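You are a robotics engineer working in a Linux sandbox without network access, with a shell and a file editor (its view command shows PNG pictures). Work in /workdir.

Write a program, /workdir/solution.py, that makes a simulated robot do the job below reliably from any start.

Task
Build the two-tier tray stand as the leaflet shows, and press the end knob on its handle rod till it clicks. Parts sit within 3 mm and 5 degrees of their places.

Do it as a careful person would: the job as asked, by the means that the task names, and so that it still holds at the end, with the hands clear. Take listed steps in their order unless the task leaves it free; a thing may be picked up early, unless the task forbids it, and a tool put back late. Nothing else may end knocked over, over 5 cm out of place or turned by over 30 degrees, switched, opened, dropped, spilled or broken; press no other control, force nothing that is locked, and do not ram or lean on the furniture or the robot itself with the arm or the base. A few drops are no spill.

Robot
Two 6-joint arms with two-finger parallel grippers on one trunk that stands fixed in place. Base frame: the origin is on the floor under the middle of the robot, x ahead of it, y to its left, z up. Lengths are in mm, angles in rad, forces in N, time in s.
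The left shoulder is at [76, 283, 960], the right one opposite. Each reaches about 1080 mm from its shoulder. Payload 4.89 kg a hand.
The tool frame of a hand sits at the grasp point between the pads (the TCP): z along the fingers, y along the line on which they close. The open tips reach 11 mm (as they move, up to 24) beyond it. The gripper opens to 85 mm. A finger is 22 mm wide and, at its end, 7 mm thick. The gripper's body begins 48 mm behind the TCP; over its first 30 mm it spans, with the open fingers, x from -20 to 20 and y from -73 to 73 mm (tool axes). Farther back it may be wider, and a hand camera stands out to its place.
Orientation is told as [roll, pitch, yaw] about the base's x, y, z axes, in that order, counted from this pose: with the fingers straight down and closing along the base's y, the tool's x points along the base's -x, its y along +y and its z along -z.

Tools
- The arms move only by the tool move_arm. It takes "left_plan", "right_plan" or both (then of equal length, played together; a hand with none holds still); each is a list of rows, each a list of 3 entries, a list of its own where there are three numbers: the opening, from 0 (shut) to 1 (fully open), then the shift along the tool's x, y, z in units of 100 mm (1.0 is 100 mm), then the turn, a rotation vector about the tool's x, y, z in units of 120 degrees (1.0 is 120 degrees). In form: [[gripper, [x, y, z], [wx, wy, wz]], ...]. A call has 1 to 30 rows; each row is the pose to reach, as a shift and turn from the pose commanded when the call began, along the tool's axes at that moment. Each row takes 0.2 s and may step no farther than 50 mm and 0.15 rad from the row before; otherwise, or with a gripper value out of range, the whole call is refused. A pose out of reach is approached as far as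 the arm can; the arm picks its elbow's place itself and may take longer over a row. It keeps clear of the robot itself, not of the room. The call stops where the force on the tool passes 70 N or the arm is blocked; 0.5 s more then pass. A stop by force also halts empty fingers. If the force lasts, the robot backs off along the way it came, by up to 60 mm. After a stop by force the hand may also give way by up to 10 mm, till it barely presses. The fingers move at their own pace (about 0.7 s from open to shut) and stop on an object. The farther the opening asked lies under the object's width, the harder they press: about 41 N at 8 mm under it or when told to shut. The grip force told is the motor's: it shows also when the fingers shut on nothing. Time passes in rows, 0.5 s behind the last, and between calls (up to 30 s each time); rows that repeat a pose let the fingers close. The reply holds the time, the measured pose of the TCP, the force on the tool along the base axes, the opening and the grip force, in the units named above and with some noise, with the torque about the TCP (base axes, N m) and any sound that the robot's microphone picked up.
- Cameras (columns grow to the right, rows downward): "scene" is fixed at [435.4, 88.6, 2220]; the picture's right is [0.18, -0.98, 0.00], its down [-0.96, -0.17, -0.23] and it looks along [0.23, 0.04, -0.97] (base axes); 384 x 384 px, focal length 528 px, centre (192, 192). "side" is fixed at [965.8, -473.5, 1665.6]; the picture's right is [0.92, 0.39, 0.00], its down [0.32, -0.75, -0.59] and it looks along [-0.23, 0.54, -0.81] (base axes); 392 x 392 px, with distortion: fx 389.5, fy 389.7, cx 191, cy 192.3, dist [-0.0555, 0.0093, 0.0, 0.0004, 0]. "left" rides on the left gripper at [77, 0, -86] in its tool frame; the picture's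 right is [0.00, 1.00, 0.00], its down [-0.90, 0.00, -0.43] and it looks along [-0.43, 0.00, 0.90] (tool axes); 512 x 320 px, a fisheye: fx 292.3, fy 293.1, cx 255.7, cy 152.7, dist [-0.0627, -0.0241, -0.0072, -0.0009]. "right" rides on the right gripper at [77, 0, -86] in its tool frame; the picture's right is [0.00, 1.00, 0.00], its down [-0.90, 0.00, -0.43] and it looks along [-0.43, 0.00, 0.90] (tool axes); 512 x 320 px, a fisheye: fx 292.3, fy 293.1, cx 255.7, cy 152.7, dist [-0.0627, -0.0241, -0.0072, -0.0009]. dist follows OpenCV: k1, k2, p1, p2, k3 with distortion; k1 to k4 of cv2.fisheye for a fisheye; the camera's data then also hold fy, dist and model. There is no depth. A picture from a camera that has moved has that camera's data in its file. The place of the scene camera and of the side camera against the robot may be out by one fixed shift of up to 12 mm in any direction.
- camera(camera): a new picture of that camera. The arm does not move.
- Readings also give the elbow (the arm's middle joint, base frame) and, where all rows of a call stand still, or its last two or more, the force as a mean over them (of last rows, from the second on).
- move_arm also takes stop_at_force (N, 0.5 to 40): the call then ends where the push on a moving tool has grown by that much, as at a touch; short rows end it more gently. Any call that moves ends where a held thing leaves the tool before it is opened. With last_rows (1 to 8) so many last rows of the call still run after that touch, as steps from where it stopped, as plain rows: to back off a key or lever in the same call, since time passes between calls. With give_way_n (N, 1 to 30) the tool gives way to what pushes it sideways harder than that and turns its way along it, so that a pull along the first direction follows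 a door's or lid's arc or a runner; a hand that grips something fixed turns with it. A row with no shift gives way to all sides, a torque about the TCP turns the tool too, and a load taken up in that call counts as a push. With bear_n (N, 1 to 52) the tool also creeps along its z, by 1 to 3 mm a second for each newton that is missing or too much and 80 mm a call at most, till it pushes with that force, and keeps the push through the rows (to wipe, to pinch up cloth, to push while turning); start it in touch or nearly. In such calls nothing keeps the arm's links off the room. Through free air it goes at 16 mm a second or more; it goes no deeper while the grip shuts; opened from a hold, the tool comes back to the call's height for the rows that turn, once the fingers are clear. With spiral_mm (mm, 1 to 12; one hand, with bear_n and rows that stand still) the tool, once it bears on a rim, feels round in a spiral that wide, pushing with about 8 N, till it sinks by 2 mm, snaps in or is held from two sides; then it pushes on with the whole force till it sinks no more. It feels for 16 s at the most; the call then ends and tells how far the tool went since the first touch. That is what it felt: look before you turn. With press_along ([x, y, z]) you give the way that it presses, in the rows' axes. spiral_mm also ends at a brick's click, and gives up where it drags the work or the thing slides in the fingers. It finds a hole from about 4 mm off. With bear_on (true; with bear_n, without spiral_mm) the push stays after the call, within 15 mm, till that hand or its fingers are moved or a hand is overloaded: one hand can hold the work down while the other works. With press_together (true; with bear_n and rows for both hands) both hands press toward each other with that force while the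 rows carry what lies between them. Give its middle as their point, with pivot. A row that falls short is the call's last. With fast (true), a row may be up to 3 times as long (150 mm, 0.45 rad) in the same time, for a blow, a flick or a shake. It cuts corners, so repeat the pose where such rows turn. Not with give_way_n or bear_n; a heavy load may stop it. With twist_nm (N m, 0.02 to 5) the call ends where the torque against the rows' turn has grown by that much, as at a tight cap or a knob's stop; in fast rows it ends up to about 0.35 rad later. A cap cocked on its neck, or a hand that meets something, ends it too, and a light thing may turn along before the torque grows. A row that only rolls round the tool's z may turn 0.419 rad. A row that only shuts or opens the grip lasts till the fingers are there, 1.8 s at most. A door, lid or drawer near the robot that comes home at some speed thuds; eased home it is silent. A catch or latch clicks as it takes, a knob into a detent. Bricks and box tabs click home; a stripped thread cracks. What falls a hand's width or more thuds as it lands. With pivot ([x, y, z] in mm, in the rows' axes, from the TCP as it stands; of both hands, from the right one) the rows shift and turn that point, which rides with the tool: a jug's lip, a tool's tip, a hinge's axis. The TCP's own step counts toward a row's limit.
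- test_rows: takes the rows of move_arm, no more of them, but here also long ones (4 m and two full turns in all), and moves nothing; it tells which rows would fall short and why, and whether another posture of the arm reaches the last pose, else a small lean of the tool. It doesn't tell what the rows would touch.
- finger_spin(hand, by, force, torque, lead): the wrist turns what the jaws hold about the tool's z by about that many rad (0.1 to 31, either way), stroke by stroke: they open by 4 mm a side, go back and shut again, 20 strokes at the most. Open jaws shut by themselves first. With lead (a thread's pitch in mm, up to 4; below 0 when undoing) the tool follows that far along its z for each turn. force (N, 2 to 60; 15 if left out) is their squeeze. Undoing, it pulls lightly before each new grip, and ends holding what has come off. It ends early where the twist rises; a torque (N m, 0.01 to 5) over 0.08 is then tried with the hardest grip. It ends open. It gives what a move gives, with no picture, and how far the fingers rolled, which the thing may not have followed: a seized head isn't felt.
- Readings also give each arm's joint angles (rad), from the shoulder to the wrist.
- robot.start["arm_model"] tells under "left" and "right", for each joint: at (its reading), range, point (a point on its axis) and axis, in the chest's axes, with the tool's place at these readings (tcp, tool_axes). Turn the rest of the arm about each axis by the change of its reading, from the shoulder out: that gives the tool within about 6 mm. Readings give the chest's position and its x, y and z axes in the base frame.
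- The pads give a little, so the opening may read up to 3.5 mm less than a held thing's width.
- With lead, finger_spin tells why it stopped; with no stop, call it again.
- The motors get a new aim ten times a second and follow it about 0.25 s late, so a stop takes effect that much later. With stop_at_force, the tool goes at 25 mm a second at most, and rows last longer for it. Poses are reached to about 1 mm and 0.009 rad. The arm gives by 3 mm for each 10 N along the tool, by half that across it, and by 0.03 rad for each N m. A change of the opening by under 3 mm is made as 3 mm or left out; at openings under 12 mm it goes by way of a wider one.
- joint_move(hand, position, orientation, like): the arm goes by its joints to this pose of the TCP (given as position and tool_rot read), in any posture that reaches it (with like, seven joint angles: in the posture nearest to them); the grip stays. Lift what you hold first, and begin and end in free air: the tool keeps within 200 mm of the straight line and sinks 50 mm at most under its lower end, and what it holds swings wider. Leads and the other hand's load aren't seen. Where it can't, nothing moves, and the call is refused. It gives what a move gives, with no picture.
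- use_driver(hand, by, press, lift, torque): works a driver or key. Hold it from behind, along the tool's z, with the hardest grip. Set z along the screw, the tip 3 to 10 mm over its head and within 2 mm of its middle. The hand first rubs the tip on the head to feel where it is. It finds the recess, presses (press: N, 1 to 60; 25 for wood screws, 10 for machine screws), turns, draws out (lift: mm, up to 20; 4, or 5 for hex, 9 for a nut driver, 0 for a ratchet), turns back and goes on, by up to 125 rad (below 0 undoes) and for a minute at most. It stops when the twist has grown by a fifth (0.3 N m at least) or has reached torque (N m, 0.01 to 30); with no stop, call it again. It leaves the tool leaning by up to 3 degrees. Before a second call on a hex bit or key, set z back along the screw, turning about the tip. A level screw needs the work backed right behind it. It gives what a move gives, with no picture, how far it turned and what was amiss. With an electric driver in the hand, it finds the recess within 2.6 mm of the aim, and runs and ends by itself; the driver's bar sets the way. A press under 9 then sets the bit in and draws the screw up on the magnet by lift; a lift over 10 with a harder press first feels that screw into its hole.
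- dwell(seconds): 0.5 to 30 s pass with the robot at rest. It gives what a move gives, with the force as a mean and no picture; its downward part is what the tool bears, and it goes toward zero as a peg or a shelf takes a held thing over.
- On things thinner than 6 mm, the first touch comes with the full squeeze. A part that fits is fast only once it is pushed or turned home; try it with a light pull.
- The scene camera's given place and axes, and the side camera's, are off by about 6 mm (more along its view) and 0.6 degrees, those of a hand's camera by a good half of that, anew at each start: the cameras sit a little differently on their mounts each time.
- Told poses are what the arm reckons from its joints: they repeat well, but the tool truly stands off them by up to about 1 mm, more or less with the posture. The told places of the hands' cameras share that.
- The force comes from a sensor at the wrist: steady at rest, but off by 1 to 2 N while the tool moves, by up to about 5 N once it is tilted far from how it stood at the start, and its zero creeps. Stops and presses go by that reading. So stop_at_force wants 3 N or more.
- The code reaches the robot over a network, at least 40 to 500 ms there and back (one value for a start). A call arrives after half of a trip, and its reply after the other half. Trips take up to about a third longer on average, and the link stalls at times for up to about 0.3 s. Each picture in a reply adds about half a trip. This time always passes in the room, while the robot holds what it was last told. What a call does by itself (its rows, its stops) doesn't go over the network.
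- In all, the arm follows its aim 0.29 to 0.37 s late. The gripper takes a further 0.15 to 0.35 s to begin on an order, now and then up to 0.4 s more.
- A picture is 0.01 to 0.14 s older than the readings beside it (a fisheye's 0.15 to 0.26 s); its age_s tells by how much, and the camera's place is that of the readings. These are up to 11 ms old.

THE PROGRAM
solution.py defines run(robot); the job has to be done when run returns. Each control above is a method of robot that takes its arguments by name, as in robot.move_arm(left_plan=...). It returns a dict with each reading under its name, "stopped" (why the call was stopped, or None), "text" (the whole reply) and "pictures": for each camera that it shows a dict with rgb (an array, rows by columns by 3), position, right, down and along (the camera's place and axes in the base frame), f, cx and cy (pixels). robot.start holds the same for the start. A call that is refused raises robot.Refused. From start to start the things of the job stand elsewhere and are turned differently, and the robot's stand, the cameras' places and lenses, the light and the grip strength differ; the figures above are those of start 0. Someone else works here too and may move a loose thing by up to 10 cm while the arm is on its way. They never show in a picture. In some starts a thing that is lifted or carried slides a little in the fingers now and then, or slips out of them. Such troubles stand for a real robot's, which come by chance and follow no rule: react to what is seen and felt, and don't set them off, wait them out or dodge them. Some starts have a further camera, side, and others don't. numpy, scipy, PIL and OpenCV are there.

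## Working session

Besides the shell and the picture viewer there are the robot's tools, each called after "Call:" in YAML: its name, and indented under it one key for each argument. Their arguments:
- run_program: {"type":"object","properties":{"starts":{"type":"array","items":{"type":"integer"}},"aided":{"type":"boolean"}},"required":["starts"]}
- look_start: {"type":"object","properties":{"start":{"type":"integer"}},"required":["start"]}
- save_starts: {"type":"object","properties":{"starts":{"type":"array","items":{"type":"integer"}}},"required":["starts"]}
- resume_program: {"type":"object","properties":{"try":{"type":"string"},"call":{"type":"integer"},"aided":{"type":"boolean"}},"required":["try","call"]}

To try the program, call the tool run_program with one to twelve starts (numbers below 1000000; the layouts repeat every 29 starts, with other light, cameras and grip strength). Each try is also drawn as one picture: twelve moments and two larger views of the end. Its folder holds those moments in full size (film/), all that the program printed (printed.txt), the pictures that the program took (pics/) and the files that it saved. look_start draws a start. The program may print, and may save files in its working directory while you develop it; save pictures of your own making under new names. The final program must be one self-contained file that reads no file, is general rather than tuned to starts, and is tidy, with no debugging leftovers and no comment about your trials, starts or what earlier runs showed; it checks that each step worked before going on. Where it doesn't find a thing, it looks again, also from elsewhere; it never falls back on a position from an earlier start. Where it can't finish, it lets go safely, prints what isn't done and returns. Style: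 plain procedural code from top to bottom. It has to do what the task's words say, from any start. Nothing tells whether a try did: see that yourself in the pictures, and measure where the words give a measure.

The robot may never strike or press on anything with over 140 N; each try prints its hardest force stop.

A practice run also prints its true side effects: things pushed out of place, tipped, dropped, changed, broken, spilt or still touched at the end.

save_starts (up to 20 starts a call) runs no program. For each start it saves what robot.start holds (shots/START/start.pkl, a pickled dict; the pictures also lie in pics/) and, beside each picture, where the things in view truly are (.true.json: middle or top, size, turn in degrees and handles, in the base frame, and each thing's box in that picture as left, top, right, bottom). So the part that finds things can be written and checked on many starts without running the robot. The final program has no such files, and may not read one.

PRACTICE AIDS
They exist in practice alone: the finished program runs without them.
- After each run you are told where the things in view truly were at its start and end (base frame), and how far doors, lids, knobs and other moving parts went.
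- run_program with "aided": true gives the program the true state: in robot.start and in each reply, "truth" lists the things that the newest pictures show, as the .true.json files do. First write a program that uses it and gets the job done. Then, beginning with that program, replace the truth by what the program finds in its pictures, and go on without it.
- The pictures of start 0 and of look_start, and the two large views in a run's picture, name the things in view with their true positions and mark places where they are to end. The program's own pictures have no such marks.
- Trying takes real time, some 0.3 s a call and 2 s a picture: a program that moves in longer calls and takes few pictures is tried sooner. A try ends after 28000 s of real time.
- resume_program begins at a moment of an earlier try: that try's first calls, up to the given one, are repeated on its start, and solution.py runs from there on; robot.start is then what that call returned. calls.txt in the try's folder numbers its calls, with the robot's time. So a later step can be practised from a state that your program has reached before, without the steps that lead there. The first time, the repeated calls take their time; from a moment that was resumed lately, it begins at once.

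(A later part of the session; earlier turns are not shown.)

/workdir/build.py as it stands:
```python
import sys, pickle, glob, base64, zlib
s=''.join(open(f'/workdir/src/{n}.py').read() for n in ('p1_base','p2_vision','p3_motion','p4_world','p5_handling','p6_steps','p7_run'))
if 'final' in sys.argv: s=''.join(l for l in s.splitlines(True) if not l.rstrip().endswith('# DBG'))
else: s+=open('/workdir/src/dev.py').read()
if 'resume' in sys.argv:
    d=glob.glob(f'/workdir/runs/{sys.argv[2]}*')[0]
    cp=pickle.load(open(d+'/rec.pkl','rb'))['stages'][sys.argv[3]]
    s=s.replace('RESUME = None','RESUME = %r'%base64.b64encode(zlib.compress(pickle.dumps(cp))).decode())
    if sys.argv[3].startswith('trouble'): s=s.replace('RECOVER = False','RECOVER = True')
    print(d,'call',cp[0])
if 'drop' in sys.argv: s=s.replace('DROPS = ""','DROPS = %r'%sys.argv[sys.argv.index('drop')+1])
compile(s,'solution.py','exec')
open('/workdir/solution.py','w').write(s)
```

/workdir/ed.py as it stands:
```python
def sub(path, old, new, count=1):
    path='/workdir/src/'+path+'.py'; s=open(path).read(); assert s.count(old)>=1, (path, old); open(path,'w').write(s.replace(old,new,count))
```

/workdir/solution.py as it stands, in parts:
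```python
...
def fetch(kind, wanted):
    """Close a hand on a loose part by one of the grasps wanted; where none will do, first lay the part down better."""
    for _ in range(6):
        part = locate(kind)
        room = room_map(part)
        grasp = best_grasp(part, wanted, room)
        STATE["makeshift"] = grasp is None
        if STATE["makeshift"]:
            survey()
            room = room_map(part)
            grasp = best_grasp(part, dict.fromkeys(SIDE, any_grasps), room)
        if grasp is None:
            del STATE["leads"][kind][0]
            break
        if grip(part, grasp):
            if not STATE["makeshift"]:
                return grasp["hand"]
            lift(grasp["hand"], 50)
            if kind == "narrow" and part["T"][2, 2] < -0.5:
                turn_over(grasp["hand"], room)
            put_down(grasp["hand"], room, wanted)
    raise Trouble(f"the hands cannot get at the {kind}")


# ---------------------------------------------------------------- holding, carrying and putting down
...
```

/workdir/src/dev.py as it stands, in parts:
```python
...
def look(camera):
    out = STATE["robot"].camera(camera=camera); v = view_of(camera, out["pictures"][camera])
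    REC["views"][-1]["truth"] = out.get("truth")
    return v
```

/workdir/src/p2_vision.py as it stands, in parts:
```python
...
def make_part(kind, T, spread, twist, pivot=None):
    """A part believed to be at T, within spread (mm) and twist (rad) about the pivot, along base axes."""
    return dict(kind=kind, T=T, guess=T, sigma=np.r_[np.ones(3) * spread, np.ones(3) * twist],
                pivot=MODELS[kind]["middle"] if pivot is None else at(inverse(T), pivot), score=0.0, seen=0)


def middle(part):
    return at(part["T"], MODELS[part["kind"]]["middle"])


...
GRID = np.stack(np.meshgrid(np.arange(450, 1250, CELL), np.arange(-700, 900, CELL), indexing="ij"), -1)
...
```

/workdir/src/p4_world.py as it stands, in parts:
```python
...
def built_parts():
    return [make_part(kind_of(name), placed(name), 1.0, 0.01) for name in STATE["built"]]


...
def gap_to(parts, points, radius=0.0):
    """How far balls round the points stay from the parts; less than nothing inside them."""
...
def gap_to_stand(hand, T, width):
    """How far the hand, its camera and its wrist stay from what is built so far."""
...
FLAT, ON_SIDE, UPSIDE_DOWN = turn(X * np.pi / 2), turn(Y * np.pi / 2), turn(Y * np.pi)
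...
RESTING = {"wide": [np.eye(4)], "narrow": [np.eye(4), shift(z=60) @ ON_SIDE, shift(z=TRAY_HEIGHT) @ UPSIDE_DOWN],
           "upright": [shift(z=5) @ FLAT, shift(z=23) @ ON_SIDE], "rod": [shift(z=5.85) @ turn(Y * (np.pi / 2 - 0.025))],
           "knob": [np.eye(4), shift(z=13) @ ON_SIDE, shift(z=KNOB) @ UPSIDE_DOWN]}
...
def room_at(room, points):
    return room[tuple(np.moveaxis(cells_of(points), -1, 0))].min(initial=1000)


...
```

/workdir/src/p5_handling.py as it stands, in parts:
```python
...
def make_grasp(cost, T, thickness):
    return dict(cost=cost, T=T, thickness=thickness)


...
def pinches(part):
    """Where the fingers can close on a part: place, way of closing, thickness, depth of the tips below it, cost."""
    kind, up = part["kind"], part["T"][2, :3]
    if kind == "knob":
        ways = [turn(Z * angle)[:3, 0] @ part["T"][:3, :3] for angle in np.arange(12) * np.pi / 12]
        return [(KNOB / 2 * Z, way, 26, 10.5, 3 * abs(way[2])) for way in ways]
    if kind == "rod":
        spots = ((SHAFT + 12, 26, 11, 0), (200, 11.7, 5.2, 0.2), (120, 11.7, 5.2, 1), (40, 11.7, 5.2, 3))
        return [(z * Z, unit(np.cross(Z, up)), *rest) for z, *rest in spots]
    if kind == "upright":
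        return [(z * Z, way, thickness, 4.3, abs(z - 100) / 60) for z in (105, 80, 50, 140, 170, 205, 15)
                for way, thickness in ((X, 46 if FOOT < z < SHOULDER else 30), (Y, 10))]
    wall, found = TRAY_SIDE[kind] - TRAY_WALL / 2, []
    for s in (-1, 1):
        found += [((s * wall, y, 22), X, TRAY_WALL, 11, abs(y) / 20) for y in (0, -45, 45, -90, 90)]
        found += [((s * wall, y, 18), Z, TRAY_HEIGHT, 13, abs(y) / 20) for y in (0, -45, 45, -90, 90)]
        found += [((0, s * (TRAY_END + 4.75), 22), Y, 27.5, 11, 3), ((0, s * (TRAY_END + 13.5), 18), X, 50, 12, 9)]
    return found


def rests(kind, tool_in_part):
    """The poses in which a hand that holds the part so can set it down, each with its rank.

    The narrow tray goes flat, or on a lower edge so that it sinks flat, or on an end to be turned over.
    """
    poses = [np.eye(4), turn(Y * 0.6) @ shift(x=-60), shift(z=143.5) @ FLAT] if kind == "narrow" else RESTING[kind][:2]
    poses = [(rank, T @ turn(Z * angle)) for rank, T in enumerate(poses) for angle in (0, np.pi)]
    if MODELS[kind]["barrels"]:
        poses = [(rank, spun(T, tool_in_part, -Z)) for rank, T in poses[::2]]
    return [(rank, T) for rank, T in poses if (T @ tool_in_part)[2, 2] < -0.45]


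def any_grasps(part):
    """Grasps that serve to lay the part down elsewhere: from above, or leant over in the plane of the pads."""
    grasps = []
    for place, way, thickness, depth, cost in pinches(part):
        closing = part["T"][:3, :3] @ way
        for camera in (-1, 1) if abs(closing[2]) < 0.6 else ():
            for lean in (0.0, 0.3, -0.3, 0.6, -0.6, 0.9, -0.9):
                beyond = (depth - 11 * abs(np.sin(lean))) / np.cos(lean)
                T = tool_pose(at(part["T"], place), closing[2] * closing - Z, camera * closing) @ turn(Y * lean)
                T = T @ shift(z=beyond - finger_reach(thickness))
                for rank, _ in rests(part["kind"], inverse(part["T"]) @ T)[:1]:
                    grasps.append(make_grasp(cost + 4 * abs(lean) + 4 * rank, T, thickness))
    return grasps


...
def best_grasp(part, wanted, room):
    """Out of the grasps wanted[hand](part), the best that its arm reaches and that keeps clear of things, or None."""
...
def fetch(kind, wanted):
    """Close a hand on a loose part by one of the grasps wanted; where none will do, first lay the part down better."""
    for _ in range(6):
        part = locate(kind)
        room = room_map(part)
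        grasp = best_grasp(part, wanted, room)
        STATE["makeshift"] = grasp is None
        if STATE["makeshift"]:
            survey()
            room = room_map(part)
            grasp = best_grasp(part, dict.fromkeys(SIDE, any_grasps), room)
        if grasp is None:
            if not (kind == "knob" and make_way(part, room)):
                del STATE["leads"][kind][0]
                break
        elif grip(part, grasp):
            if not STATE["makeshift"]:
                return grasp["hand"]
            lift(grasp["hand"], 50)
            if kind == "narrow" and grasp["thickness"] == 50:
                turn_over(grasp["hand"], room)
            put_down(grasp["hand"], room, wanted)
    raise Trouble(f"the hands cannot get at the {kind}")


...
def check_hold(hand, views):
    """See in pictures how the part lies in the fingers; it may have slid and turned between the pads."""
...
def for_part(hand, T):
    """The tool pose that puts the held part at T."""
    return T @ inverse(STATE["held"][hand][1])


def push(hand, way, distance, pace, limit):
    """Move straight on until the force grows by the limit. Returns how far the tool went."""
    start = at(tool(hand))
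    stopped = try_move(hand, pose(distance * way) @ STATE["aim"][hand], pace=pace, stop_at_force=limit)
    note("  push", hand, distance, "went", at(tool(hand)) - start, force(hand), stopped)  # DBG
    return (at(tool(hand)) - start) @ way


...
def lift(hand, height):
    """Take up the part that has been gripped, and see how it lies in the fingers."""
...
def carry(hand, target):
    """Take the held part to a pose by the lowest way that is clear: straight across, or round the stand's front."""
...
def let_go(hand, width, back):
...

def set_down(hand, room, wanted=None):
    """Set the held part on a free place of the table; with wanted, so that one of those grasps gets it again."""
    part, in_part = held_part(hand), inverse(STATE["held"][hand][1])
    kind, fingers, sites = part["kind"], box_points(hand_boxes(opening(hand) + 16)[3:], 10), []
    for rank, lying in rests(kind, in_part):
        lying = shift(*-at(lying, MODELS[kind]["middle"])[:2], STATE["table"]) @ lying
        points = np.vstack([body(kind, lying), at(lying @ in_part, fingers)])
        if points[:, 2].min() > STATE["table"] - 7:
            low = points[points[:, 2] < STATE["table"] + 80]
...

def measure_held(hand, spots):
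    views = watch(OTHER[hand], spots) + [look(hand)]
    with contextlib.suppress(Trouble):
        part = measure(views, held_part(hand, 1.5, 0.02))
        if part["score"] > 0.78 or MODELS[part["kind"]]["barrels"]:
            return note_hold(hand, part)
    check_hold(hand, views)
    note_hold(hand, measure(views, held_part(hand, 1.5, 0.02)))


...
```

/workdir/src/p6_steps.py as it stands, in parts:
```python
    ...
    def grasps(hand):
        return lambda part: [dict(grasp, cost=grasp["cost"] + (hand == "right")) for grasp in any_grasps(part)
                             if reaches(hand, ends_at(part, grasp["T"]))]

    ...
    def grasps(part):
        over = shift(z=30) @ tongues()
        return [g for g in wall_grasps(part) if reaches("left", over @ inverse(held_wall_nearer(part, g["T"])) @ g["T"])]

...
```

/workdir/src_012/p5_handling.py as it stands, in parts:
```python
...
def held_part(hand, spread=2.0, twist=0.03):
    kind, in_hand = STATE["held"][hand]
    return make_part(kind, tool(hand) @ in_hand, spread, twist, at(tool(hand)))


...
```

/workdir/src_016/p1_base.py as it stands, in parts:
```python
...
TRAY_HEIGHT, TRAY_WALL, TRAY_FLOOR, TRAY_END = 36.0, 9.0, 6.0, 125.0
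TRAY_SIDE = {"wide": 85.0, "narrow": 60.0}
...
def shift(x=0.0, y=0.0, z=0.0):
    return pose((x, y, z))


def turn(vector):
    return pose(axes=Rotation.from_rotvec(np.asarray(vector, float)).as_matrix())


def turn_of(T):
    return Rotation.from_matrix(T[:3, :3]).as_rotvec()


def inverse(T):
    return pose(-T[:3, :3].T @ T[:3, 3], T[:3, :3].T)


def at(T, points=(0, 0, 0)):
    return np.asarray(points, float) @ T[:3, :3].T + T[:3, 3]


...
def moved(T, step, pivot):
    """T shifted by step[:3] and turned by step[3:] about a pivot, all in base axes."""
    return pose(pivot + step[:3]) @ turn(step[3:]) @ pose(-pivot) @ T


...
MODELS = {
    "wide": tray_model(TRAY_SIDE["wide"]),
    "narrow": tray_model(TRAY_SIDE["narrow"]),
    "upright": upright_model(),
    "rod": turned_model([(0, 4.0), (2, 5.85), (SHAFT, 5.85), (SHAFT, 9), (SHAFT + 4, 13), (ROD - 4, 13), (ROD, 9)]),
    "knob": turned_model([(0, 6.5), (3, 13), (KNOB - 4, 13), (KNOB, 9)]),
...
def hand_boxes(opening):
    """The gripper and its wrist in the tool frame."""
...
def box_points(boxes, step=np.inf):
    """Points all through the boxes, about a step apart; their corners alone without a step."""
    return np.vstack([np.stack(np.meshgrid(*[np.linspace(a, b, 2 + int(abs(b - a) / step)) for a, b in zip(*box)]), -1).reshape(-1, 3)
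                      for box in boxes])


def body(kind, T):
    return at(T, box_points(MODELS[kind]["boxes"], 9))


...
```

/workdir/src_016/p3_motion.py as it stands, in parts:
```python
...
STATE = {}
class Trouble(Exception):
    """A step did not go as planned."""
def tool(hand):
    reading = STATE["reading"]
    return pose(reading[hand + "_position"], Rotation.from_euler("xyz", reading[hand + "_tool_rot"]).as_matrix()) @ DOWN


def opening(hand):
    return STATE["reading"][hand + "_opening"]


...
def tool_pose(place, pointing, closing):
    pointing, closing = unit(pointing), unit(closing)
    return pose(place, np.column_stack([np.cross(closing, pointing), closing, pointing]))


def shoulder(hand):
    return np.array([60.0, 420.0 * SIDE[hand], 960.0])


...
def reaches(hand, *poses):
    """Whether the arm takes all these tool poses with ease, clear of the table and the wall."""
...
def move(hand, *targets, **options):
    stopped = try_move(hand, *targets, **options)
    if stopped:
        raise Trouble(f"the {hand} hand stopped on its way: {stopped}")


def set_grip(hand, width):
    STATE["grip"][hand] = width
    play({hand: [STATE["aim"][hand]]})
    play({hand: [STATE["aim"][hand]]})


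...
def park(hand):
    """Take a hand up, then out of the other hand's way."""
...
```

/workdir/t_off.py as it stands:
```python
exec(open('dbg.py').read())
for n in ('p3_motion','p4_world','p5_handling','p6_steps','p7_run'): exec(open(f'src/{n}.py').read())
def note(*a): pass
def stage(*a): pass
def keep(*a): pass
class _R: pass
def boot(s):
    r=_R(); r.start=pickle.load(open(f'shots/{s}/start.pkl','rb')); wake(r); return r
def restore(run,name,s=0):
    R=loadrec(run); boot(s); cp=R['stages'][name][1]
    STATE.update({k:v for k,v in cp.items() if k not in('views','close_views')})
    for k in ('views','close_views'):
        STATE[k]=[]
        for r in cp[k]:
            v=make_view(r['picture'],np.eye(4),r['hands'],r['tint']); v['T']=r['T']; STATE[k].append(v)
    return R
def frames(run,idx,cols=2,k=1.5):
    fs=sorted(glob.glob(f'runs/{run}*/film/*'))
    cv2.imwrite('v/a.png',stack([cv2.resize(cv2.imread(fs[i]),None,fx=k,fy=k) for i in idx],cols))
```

```bash
cd /workdir && python3 - <<'E'
from ed import sub
s=open('src/p5_handling.py').read()
a=s.index('def set_down'); b=s.index('def measure_held')
s=s[:a]+'''def free_place(hand, in_part, room, wanted):
    """Where a hand that holds its part so can lay it down; with wanted, so that one of those grasps gets it again."""
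    part, fingers, sites = held_part(hand), box_points(hand_boxes(opening(hand) + 16)[3:], 10), []
    kind = part["kind"]
    for rank, lying in rests(kind, in_part):
        lying = shift(*-at(lying, MODELS[kind]["middle"])[:2], STATE["table"]) @ lying
        points = np.vstack([body(kind, lying), at(lying @ in_part, fingers)])
        if points[:, 2].min() > STATE["table"] - 7:
            low = points[points[:, 2] < STATE["table"] + (80 if kind == "narrow" else 40)]
            for spin in (turn(Z * angle) for angle in np.arange(12) * np.pi / 6):
                for place in GRID[::8, ::8].reshape(-1, 2):
                    near = min(np.linalg.norm(place - shoulder(other)[:2]) for other in wanted or [hand]) < 880
                    gap = near * room_at(room, place[None]) and room_at(room, at(spin, low)[:, :2] + place)
                    if gap > 8:
                        T = shift(*place) @ spin @ lying
                        cost = np.linalg.norm(place - middle(part)[:2]) / 100 + max(0, 40 - gap) / 8 + 2 * rank
                        sites.append((cost + np.linalg.norm(turn_of(T @ in_part @ inverse(tool(hand)))) / 2, T))
    for _, T in sorted(sites, key=lambda site: site[0]):
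        if reaches(hand, T @ in_part, shift(z=150) @ T @ in_part) and gap_to_stand(hand, T @ in_part, opening(hand)) > 16:
            if gap_to(built_parts(), body(kind, T)) > 18 and (not wanted or best_grasp(make_part(kind, T, 1, 1), wanted, room)):
                note("put down", kind, at(T, MODELS[kind]["middle"]), T[:3, 2])  # DBG
                return T
    raise Trouble(f"there is no free place for the {kind}")


def put_down(hand, room, wanted=None):
    T = free_place(hand, inverse(STATE["held"][hand][1]), room, wanted)
    carry(hand, shift(z=55) @ T)
    with contextlib.suppress(Trouble):
        check_hold(hand, [look(hand)])
    move(hand, for_part(hand, shift(z=25) @ T), pace=15)
    push(hand, -Z, 26, 2, 4)
    let_go(hand, min(85, opening(hand) + 16), 60)
    park(hand)


def turn_over(hand, room, wanted):
    """Let a tray that is held upside down by a lug swing round in a light grip, and lower it right side up."""
    in_part = inverse(STATE["held"][hand][1])
    end = np.sign(in_part[1, 3])
    lug = np.array([0, end * (TRAY_END + 13), TRAY_HEIGHT / 2])
    swung, flat = (moved(in_part, np.r_[0, 0, 0, end * (np.arccos(in_part[2, 2]) - angle), 0, 0], lug) for angle in (1.9, 2.5))
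    set_grip(hand, 46.5)
    move(hand, shift(z=300) @ STATE["aim"][hand], pace=10, rest=2)
    set_grip(hand, 0)
    STATE["held"][hand] = ("narrow", inverse(swung))
    check_hold(hand, [look(hand)])
    T = free_place(hand, flat, room, wanted) @ flat
    carry(hand, shift(z=270) @ T @ STATE["held"][hand][1])
    move(hand, shift(z=1) @ T, pace=6)
    STATE["held"][hand] = ("narrow", inverse(flat))
    let_go(hand, 66, 60)
    park(hand)


'''+s[b:]
open('src/p5_handling.py','w').write(s)
sub('p5_handling','''            lift(grasp["hand"], 50)
            if kind == "narrow" and grasp["thickness"] == 50:
                turn_over(grasp["hand"], room)
            put_down(grasp["hand"], room, wanted)
''','''            if kind == "narrow" and part["T"][2, 2] < -0.5:
                turn_over(grasp["hand"], room, wanted)
            else:
                lift(grasp["hand"], 50)
                put_down(grasp["hand"], room, wanted)
''')
sub('p5_handling','''
    The narrow tray goes flat, or on a lower edge so that it sinks flat, or on an end to be turned over.
    """
    poses = [np.eye(4), turn(Y * 0.6) @ shift(x=-60), shift(z=143.5) @ FLAT] if kind == "narrow" else RESTING[kind][:2]
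''','''
    A narrow tray that cannot go flat is set on a lower edge, from where it sinks flat.
    """
    poses = [np.eye(4), turn(Y * 0.6) @ shift(x=-60)] if kind == "narrow" else RESTING[kind][:2]
''')
sub('p5_handling','''    wall, found = TRAY_SIDE[kind] - TRAY_WALL / 2, []
''','''    if up[2] < -0.5:
        return [((0, s * (TRAY_END + 13), 18), X, 50, 12, 0) for s in (-1, 1)]
    wall, found = TRAY_SIDE[kind] - TRAY_WALL / 2, []
''')
sub('p5_handling',''', ((0, s * (TRAY_END + 13.5), 18), X, 50, 12, 9)]''',']')
sub('p5_handling','''                for rank, _ in rests(part["kind"], inverse(part["T"]) @ T)[:1]:
                    grasps.append(make_grasp(cost + 4 * abs(lean) + 4 * rank, T, thickness))
''','''                rank = min((rank for rank, _ in rests(part["kind"], inverse(part["T"]) @ T)), default=5)
                grasps.append(make_grasp(cost + 4 * abs(lean) + 4 * rank, T, thickness))
''')
E
cat > t1.py <<'E'
exec(open('/workdir/t_off.py').read())
for end in (1,-1):
  for lean in (0,0.6):
    in_part=tool_pose((0,end*138,18),(0,-end*np.sin(lean),np.cos(lean)),X)@shift(z=-13)
    lug = np.array([0, end * (TRAY_END + 13), TRAY_HEIGHT / 2])
    for sg in (1,-1):
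        swung, flat = (moved(in_part, np.r_[0, 0, 0, sg*end * (np.arccos(in_part[2, 2]) - angle), 0, 0], lug) for angle in (1.9, 2.5))
        print(end,lean,sg,swung[:3,2],flat[:3,2],at(flat))
E
python3 t1.py
```

```text
1 0 1 [ 0.     0.946 -0.323] [ 0.     0.598 -0.801] [  0.    130.22   28.415]
1 0 -1 [ 0.    -0.946 -0.323] [ 0.    -0.598 -0.801] [  0.    145.78   28.415]
1 0.6 1 [0.    0.644 0.765] [0.    0.964 0.267] [  0.    125.474  14.523]
1 0.6 -1 [ 0.    -0.946 -0.323] [ 0.    -0.598 -0.801] [  0.    145.78   28.415]
-1 0 1 [ 0.    -0.946 -0.323] [ 0.    -0.598 -0.801] [   0.    -130.22    28.415]
-1 0 -1 [ 0.     0.946 -0.323] [ 0.     0.598 -0.801] [   0.    -145.78    28.415]
-1 0.6 1 [ 0.    -0.644  0.765] [ 0.    -0.964  0.267] [   0.    -125.474   14.523]
-1 0.6 -1 [ 0.     0.946 -0.323] [ 0.     0.598 -0.801] [   0.    -145.78    28.415]
```

```bash
cd /workdir && python3 - <<'E'
s=open('src/p5_handling.py').read()
a=s.index('def turn_over'); b=s.index('def measure_held')
s=s[:a]+'''def turn_over(hand, room, wanted):
    """Let a tray that is held upside down by a lug swing round in a light grip, and lower it right side up."""
    in_part = inverse(STATE["held"][hand][1])
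    end = np.sign(in_part[1, 3])
    lug, far_edge = np.array([0, end * (TRAY_END + 13), TRAY_HEIGHT / 2]), -end * 143.5 * Y

    def swung(T, angle, pivot):
        return moved(T, np.r_[0, 0, 0, end * angle, 0, 0], pivot)

    set_grip(hand, 46.5)
    move(hand, shift(z=300) @ STATE["aim"][hand], pace=10, rest=2)
    set_grip(hand, 0)
    STATE["held"][hand] = ("narrow", inverse(swung(in_part, 1.3, lug)))
    check_hold(hand, [look(hand)])
    in_part = inverse(STATE["held"][hand][1])
    slope = 2.5 - np.arccos(in_part[2, 2])
    T = free_place(hand, swung(in_part, slope, lug), room, wanted)
    arc = [T @ swung(swung(in_part, slope - angle, lug), angle, far_edge) for angle in np.linspace(slope, 0, 10)]
    carry(hand, shift(z=50) @ arc[0] @ inverse(in_part))
    move(hand, *(shift(z=2) @ S for S in arc), pace=8)
    STATE["held"][hand] = ("narrow", inverse(tool(hand)) @ T)
    let_go(hand, 66, 60)
    park(hand)


'''+s[b:]
open('src/p5_handling.py','w').write(s)
E
cat > t1.py <<'E'
exec(open('/workdir/t_off.py').read())
for end in (1,-1):
    in_part=tool_pose((0,end*138,18),(0,-end*np.sin(1.8),np.cos(1.8)),X)@shift(z=-13)
    lug, far_edge = np.array([0, end * (TRAY_END + 13), TRAY_HEIGHT / 2]), -end * 143.5 * Y
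    def swung(T, angle, pivot):
        return moved(T, np.r_[0, 0, 0, end * angle, 0, 0], pivot)
    slope = 2.5 - np.arccos(in_part[2, 2])
    for angle in np.linspace(slope, 0, 4):
        S=swung(swung(in_part, slope - angle, lug), angle, far_edge); print(at(S),S[:3,2])
E
python3 t1.py; python3 build.py resume 016_start19 "trouble narrow 0"
```

```text
[  0.     67.987 205.529] [ 0.    -0.598 -0.801]
[  0.    107.582 153.14 ] [ 0.    -0.598 -0.801]
[  0.    133.99   93.016] [ 0.    -0.598 -0.801]
[  0.    145.78   28.415] [ 0.    -0.598 -0.801]
[  0.    -67.987 205.529] [ 0.     0.598 -0.801]
[   0.    -107.582  153.14 ] [ 0.     0.598 -0.801]
[   0.    -133.99    93.016] [ 0.     0.598 -0.801]
[   0.    -145.78    28.415] [ 0.     0.598 -0.801]
/workdir/runs/016_start19 call 148
```

```bash
cd /workdir && ls && wc -l src/*.py && cat build.py && ls runs | tail -30
```

```text
build.py
dbg.py
e1.py
ed.py
lib0.py
pics
runs
shots
solution.py
src
src_007
src_011
src_012
src_015
src_016
start0
t1.py
t2.py
t_bench.py
t_cal.py
t_detect.py
t_edge.py
t_knob.py
t_map.py
t_model.py
t_model2.py
t_off.py
t_rod.py
t_wall.py
tools.py
v
    94 src/dev.py
   209 src/p1_base.py
   410 src/p2_vision.py
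   229 src/p3_motion.py
   377 src/p4_world.py
   421 src/p5_handling.py
   320 src/p6_steps.py
   112 src/p7_run.py
  2172 total
import sys, pickle, glob, base64, zlib
s=''.join(open(f'/workdir/src/{n}.py').read() for n in ('p1_base','p2_vision','p3_motion','p4_world','p5_handling','p6_steps','p7_run'))
if 'final' in sys.argv: s=''.join(l for l in s.splitlines(True) if not l.rstrip().endswith('# DBG'))
else: s+=open('/workdir/src/dev.py').read()
if 'resume' in sys.argv:
    d=glob.glob(f'/workdir/runs/{sys.argv[2]}*')[0]
    cp=pickle.load(open(d+'/rec.pkl','rb'))['stages'][sys.argv[3]]
    s=s.replace('RESUME = None','RESUME = %r'%base64.b64encode(zlib.compress(pickle.dumps(cp))).decode())
    if sys.argv[3].startswith('trouble'): s=s.replace('RECOVER = False','RECOVER = True')
    print(d,'call',cp[0])
if 'drop' in sys.argv: s=s.replace('DROPS = ""','DROPS = %r'%sys.argv[sys.argv.index('drop')+1])
compile(s,'solution.py','exec')
open('/workdir/solution.py','w').write(s)
014_start19
014_start2
014_start20
014_start22
014_start23
014_start24
014_start25
014_start26
014_start27
014_start28
015_start18
015_start19
015_start23
015_start24
015_start25
015_start26
015_start3
015_start5
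016_start18
016_start19
016_start23
016_start24
016_start3
016_start5
017_start19
017_start23
017_start26
017_start5
018_start19
019_start19
```

```bash
cd /workdir && cat src/p1_base.py src/p3_motion.py
```

```text
"""Build the two-tier tray stand and press the end knob on its handle rod.

Lengths are in mm, angles in rad, poses are 4 x 4 matrices in the base frame.
The stand's frame lies under the middle of the wide tray: x across it, y along it, z up.
"""
import contextlib

import cv2
import numpy as np
from scipy.ndimage import gaussian_filter, gaussian_filter1d, maximum_filter, maximum_filter1d
from scipy.optimize import least_squares
from scipy.spatial import cKDTree
from scipy.spatial.transform import Rotation

# ---------------------------------------------------------------- the kit

TRAY_HEIGHT, TRAY_WALL, TRAY_FLOOR, TRAY_END = 36.0, 9.0, 6.0, 125.0
TRAY_SIDE = {"wide": 85.0, "narrow": 60.0}
SLOT = 130.5                                   # from a tray's middle to the middle of a slot
FOOT, SHOULDER, HOLE, TOP = 32.0, 121.0, 202.0, 221.0   # along an upright, from its lower end
SHAFT, ROD = 285.0, 309.0                      # along the rod, from its tip
KNOB = 23.0
WALL_GAP = 50.0                                # from the table's left edge to the wall
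X, Y, Z = np.eye(3)
RANDOM = np.random.default_rng(0)


# ---------------------------------------------------------------- poses

def pose(place=(0, 0, 0), axes=np.eye(3)):
    T = np.eye(4)
    T[:3, :3], T[:3, 3] = axes, place
    return T


def shift(x=0.0, y=0.0, z=0.0):
    return pose((x, y, z))


def turn(vector):
    return pose(axes=Rotation.from_rotvec(np.asarray(vector, float)).as_matrix())


def turn_of(T):
    return Rotation.from_matrix(T[:3, :3]).as_rotvec()


def inverse(T):
    return pose(-T[:3, :3].T @ T[:3, 3], T[:3, :3].T)


def at(T, points=(0, 0, 0)):
    return np.asarray(points, float) @ T[:3, :3].T + T[:3, 3]


def unit(v):
    v = np.asarray(v, float)
    return v / (np.linalg.norm(v, axis=-1, keepdims=True) + 1e-12)


def heading(v):
    return np.arctan2(v[1], v[0])


def wrap(angle, period=2 * np.pi):
    return (angle + period / 2) % period - period / 2


def swing(a, b):
    """The shortest turn that takes direction a to direction b."""
    axis = np.cross(a, b)
    return turn(unit(axis) * np.arctan2(np.linalg.norm(axis), np.dot(a, b)))


def moved(T, step, pivot):
    """T shifted by step[:3] and turned by step[3:] about a pivot, all in base axes."""
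    return pose(pivot + step[:3]) @ turn(step[3:]) @ pose(-pivot) @ T


# ---------------------------------------------------------------- models of the parts

def line_points(a, b, normal_a, normal_b):
    """Points on an edge: place, tangent and the normals of the two faces that meet there."""
    a, b = np.array(a, float), np.array(b, float)
    count = max(2, int(np.linalg.norm(b - a) / 2.5))
    places = a + np.linspace(1.5, np.linalg.norm(b - a) - 1.5, count)[:, None] * unit(b - a)
    return np.hstack([places, np.tile(np.r_[unit(b - a), normal_a, normal_b], (count, 1))])


def prism_edges(outline, low, high, facing=(-1, 1), hollow=False):
    """Edges of an anticlockwise outline drawn out along z."""
    corners = np.array([(x, y, 0) for x, y in outline], float)
    normals = np.cross(unit(np.roll(corners, -1, 0) - corners), Z) * (-1 if hollow else 1)
    edges = []
    for a, b, n, before in zip(corners, np.roll(corners, -1, 0), normals, np.roll(normals, 1, 0)):
        edges.append(line_points(a + low * Z, b + low * Z, n, facing[0] * Z))
        edges.append(line_points(a + high * Z, b + high * Z, n, facing[1] * Z))
        edges.append(line_points(a + low * Z, a + high * Z, n, before))
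    return edges


def ring_points(centre, radius, normal_a, normal_b):
    """Points on a circle about z; the normals are given as (outward, along z)."""
    angles = np.arange(24) * np.pi / 12
    out = np.c_[np.cos(angles), np.sin(angles), 0 * angles]
    normals = [unit(n[0] * out + n[1] * Z) for n in (normal_a, normal_b)]
    return np.hstack([centre + radius * out, np.cross(Z, out)] + normals)


def rectangle(x, y, middle=0.0):
    return [(x, middle - y), (x, middle + y), (-x, middle + y), (-x, middle - y)]


def tray_model(side):
    half = [(side, -TRAY_END), (side, TRAY_END), (25, TRAY_END), (25, 143.5), (-25, 143.5), (-25, TRAY_END)]
    edges = prism_edges(half + [(-x, -y) for x, y in half], 0, TRAY_HEIGHT)
    inner, end = side - TRAY_WALL, TRAY_END - TRAY_WALL
    edges += prism_edges(rectangle(inner, end), TRAY_FLOOR, TRAY_HEIGHT, (1, 1), hollow=True)[1::3]
    boxes = [((-side, -TRAY_END, 0), (side, TRAY_END, TRAY_FLOOR))]
    for s in (-1, 1):
        rims = prism_edges(rectangle(15.5, 5.5, s * SLOT), 0, TRAY_HEIGHT, hollow=True)
        edges += rims[0::3] + rims[1::3]
        boxes += [((s * inner, -TRAY_END, 0), (s * side, TRAY_END, TRAY_HEIGHT)),
                  ((-side, s * end, 0), (side, s * TRAY_END, TRAY_HEIGHT)),
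                  ((-25, s * TRAY_END, 0), (25, s * 143.5, TRAY_HEIGHT))]
    return dict(edges=edges, boxes=boxes, barrels=[], middle=np.array([0, 0, TRAY_HEIGHT / 2]))


def upright_model():
    half = [(15, 2), (15, FOOT), (23, FOOT), (23, SHOULDER), (15, SHOULDER), (15, TOP - 2)]
    edges = prism_edges(half + [(-x, y) for x, y in half[::-1]], -5, 5)
    edges += [ring_points(np.array([0, HOLE, 5 * s]), 6.4, (-1, 0), (0, s)) for s in (-1, 1)]
    stood_up = np.kron(np.eye(4), turn(X * np.pi / 2)[:3, :3].T)
    ends = prism_edges(rectangle(13, 3), 0, TOP)
    return dict(edges=[e @ stood_up for e in edges] + ends[0::3] + ends[1::3], barrels=[], middle=TOP / 2 * Z,
                boxes=[((-15, -5, 2), (15, 5, TOP - 2)), ((-23, -5, FOOT), (23, 5, SHOULDER))])


def turned_model(profile):
    """A part turned about z, from its profile of (height, radius)."""
    steps = np.diff(np.array(profile, float), axis=0)
    normals = [(0, -1)] + [(dz, -dr) for dz, dr in steps] + [(0, 1)]
    edges = [ring_points(z * Z, r, normals[i], normals[i + 1]) for i, (z, r) in enumerate(profile)]
    barrels = [(a[0], b[0], a[1]) for a, b in zip(profile, profile[1:]) if a[1] == b[1]]
    return dict(edges=edges, barrels=barrels, middle=profile[-1][0] / 2 * Z,
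                boxes=[((-r, -r, low), (r, r, high)) for low, high, r in barrels])


MODELS = {
    "wide": tray_model(TRAY_SIDE["wide"]),
    "narrow": tray_model(TRAY_SIDE["narrow"]),
    "upright": upright_model(),
    "rod": turned_model([(0, 4.0), (2, 5.85), (SHAFT, 5.85), (SHAFT, 9), (SHAFT + 4, 13), (ROD - 4, 13), (ROD, 9)]),
    "knob": turned_model([(0, 6.5), (3, 13), (KNOB - 4, 13), (KNOB, 9)]),
}

SEATS = {
    "wide": np.eye(4),
    "left upright": shift(0, SLOT, TRAY_HEIGHT - FOOT),
    "right upright": shift(0, -SLOT, TRAY_HEIGHT - FOOT),
    "narrow": shift(z=TRAY_HEIGHT - FOOT + SHOULDER),
    "rod": shift(0, SLOT + 5 - SHAFT, TRAY_HEIGHT - FOOT + HOLE) @ swing(Z, Y),
    "knob": shift(0, -SLOT - 8, TRAY_HEIGHT - FOOT + HOLE) @ swing(Z, -Y),
}


def kind_of(name):
    return name.split()[-1]


def stand_model(names):
    """The trays and uprights among these parts as one body, each at its seat."""
    edges, boxes = [], []
    for name in names:
        model, place = MODELS[kind_of(name)], at(SEATS[name])
        if not model["barrels"]:
            edges += [e + np.r_[place, np.zeros(9)] for e in model["edges"]]
            boxes += [np.array(box) + place for box in model["boxes"]]
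    return dict(edges=edges, boxes=boxes, barrels=[], middle=MODELS["wide"]["middle"])


def finger_reach(opening):
    """How far the finger tips reach beyond the TCP."""
    return np.sqrt(57.0 ** 2 - (opening / 2 - 5) ** 2) - 33.0


def hand_boxes(opening):
    """The gripper and its wrist in the tool frame."""
    half, tip = opening / 2, finger_reach(opening)
    boxes = [((-20, -half - 31, -78), (20, half + 31, -48)), ((-39, -45, -170), (39, 45, -70)),
             ((-50, -50, -290), (50, 50, -170))]
    for s in (-1, 1):
        boxes += [((-11, s * half, tip - 38), (11, s * (half + 8), tip)),
                  ((-14, s * half, tip - 52), (14, s * (half + 17), tip - 22)),
                  ((-20, s * half, -60), (20, s * (half + 31), tip - 42))]
    return boxes


def box_points(boxes, step=np.inf):
    """Points all through the boxes, about a step apart; their corners alone without a step."""
    return np.vstack([np.stack(np.meshgrid(*[np.linspace(a, b, 2 + int(abs(b - a) / step)) for a, b in zip(*box)]), -1).reshape(-1, 3)
                      for box in boxes])


def body(kind, T):
    return at(T, box_points(MODELS[kind]["boxes"], 9))


HAND_CORNERS = box_points(hand_boxes(85))


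# ---------------------------------------------------------------- the robot

SIDE = {"left": 1, "right": -1}
OTHER = {"left": "right", "right": "left"}
DOWN = pose(axes=np.diag([-1.0, 1.0, -1.0]))
STATE = {}


class Trouble(Exception):
    """A step did not go as planned."""


def tool(hand):
    reading = STATE["reading"]
    return pose(reading[hand + "_position"], Rotation.from_euler("xyz", reading[hand + "_tool_rot"]).as_matrix()) @ DOWN


def opening(hand):
    return STATE["reading"][hand + "_opening"]


def force(hand):
    return np.array(STATE["reading"][hand + "_wrist_force"], float)


def tool_pose(place, pointing, closing):
    pointing, closing = unit(pointing), unit(closing)
    return pose(place, np.column_stack([np.cross(closing, pointing), closing, pointing]))


def shoulder(hand):
    return np.array([60.0, 420.0 * SIDE[hand], 960.0])


def arm_posture(hand, T):
    """The joints from elbow to wrist for a tool pose, and whether the arm takes that pose with ease."""
    wrist = at(T, (0, 0, -242))
    out = wrist - shoulder(hand)
    across = turn(Z * (heading(out) + SIDE[hand] * np.arcsin(134 / max(np.hypot(*out[:2]), 135))))[:3, 1]
    link = unit(np.cross(T[:3, 2], across))
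    corner = wrist - 100 * link
    forearm_end = corner + SIDE[hand] * 134 * across
    span = np.linalg.norm(forearm_end - shoulder(hand))
    way = unit(forearm_end - shoulder(hand))
    part = min((span ** 2 + 425 ** 2 - 392 ** 2) / (2 * span), 425)
    elbow = shoulder(hand) + part * way + np.sqrt(425 ** 2 - part ** 2) * np.cross(way, across)
    roll = np.arctan2(link @ T[:3, 1], -link @ T[:3, 0])
    easy = 300 < span < 795 and abs(roll) < 2.85 and abs(T[:3, 2] @ across) < 0.93
    return [elbow, forearm_end, corner, wrist], easy


def gap_to_wall(hand, T):
    joints = np.array(arm_posture(hand, T)[0])
    return STATE["wall"] - max(joints[:, 1].max() + 45, at(T, HAND_CORNERS)[:, 1].max(), at(T @ STATE["camera"][hand])[1] + 35)


def reaches(hand, *poses):
    """Whether the arm takes all these tool poses with ease, clear of the table and the wall."""
    for T in poses:
        joints, easy = arm_posture(hand, T)
        if not easy or min(joint[2] for joint in joints) < STATE["table"] + 95 or gap_to_wall(hand, T) < 15:
            return False
    return True


def lean_and_twist(hand, T):
    lean = swing(-Z, T[:3, 2])
    ahead = heading(at(T, (0, 0, -242)) - shoulder(hand))
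    return np.r_[turn_of(lean), ahead + wrap(turn_of(inverse(lean) @ T @ DOWN)[2] - ahead)]


def path(hand, start, end, pace):
    """Poses on a straight line; the tool turns the way round that the wrist allows."""
    a, b = lean_and_twist(hand, start), lean_and_twist(hand, end)
    angle = np.linalg.norm(b[:3] - a[:3]) + abs(b[3] - a[3])
    count = int(max(1, np.ceil(np.linalg.norm(at(end) - at(start)) / pace), np.ceil(angle / min(0.125, pace / 200))))
    poses = []
    for s in np.arange(1, count + 1) / count:
        angles = a + s * (b - a)
        poses.append(pose(at(start) + s * (at(end) - at(start))) @ turn(angles[:3]) @ turn(Z * angles[3]) @ DOWN)
    return poses


def held_part(hand, spread=2.0, twist=0.03):
    kind, in_hand = STATE["held"][hand]
    return make_part(kind, tool(hand) @ in_hand, spread, twist, at(tool(hand)))


def note_loose(hand):
    """The hand no longer holds its part: the next search for it begins here."""
    part = held_part(hand)
    del STATE["held"][hand]
    STATE["leads"][part["kind"]][:1] = [make_part(part["kind"], part["T"], 3, 0.02)]


def play(plans, **options):
    """One call of move_arm through lists of poses, by hand. Returns why it stopped, or None."""
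    rows = {}
    for hand, poses in plans.items():
        steps = [inverse(STATE["aim"][hand]) @ T for T in poses]
        rows[hand + "_plan"] = [[STATE["grip"][hand] / 85, (at(T) / 100).tolist(), (turn_of(T) / np.radians(120)).tolist()]
                                for T in steps]
    try:
        reading = STATE["reading"] = STATE["robot"].move_arm(**rows, **options)
    except STATE["robot"].Refused as refusal:
        raise Trouble(f"a move was refused: {refusal}")
    for hand in list(STATE["held"]):
        if opening(hand) < 3 or (hand in plans and "left the tool" in (reading["stopped"] or "")):
            note_loose(hand)
            STATE["aim"].update({mover: tool(mover) for mover in plans})
            raise Trouble(f"the part slipped out of the {hand} hand")
    for hand, poses in plans.items():
        miss = inverse(poses[-1]) @ tool(hand)
        astray = np.linalg.norm(at(miss)) > 12 or np.linalg.norm(turn_of(miss)) > 0.06
        STATE["aim"][hand] = tool(hand) if reading["stopped"] or astray else poses[-1]
        if astray and not reading["stopped"]:
            return "fell short"
    return reading["stopped"]


def try_move(hand, *targets, pace=40.0, rest=0, **options):
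    """Move through the targets, pace mm a row. Returns why it stopped, or None."""
    poses = [STATE["aim"][hand]]
    for target in targets:
        poses += path(hand, poses[-1], target, pace)
    poses = poses[1:] + poses[-1:] * rest
    while poses:
        count = 1
        while count < min(30, len(poses)) and np.linalg.norm(turn_of(inverse(STATE["aim"][hand]) @ poses[count])) < 1.7:
            count += 1
        stopped = play({hand: poses[:count]}, **options)
        if stopped:
            return stopped
        poses = poses[count:]
    return None


def move(hand, *targets, **options):
    stopped = try_move(hand, *targets, **options)
    if stopped:
        raise Trouble(f"the {hand} hand stopped on its way: {stopped}")


def set_grip(hand, width):
    STATE["grip"][hand] = width
    play({hand: [STATE["aim"][hand]]})
    play({hand: [STATE["aim"][hand]]})


def settle(hand, target, point):
    """Bring the tool to the target as nearly as the arm's small steps allow, most nearly at the given point."""
    held = at(inverse(target), point)
    move(hand, target, pace=8, rest=1)
    for _ in range(6):
        twist = turn_of(target @ inverse(tool(hand)))
        twist *= 0.7 * (np.abs(twist) > 0.0056)
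        miss = point - at(tool(hand), held)
        miss *= 0.7 * (np.abs(miss) > 0.58)
        if not twist.any() and not miss.any():
            break
        move(hand, moved(STATE["aim"][hand], np.r_[miss, twist], point), rest=1)


def at_height(T, z):
    return shift(z=z - T[2, 3]) @ T


def aloft(hand, T, height):
    """The tool pose raised to at least a height, and drawn toward the shoulder where the arm's reach asks for it."""
    T, inward = at_height(T, max(height, T[2, 3])), unit((shoulder(hand) - at(T)) * (1, 1, 0))
    return next((S for S in (pose(d * inward) @ T for d in range(0, 200, 10)) if arm_posture(hand, S)[1]), T)


def travel(hand, target, height, **options):
    """Go to the target with the TCP no lower than the height while it goes across."""
    move(hand, aloft(hand, STATE["aim"][hand], height), aloft(hand, target, height), target, **options)


def home(hand):
    return shift(580, 440 * SIDE[hand], STATE["table"] + 330) @ DOWN


def parked(hand):
    return np.linalg.norm(at(STATE["aim"][hand]) - at(home(hand))) < 8


def park(hand):
    """Take a hand up, then out of the other hand's way."""
    start = STATE["aim"][hand]
    if hand in STATE["held"]:
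        carry_aside(hand)
    elif not parked(hand):
        back = pose(60 * unit((shoulder(hand) - at(start)) * (1, 1, 0)) * (start[2, 3] > STATE["table"] + 120))
        move(hand, aloft(hand, back @ start, STATE["table"] + 280), home(hand))


def look(camera):
    picture = STATE["robot"].camera(camera=camera)["pictures"][camera]
    return view_of(camera, picture)


def view_of(camera, picture):
    hands = [(tool(hand), opening(hand)) for hand in SIDE]
    view = make_view(picture, STATE["mount"].get(camera, np.eye(4)), hands, STATE["tint"].get(camera))
    STATE["tint"][camera] = view["tint"]
    return view


def eye_pose(hand, target, distance, bearing, tilt, roll=0.0):
    """The tool pose whose camera sees the target, above the fingers, along a bearing and a tilt from the vertical."""
    axes = turn(Z * bearing) @ turn(-Y * tilt) @ pose(axes=np.column_stack([Y, X, -Z])) @ turn(-Z * roll)
    return pose(target) @ axes @ shift(z=-distance) @ turn(-X * 0.15) @ inverse(STATE["camera"][hand])


def viewpoint(hand, target, distance, bearing, tilt, roll=0.0):
    """An eye pose that the arm reaches: leaning over further, or further off, where it has to."""
    for more in np.arange(0, 1.01, 0.05):
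        T = eye_pose(hand, target, distance * (1 + 0.6 * more), bearing, tilt + more * max(0.0, 1.2 - tilt), roll)
        T = shift(y=1.4 * min(0, gap_to_wall(hand, T) - 25)) @ T
        if reaches(hand, T):
            break
    return T


def look_from(hand, *targets):
    move(hand, *targets, rest=1)
    return look(hand)
```

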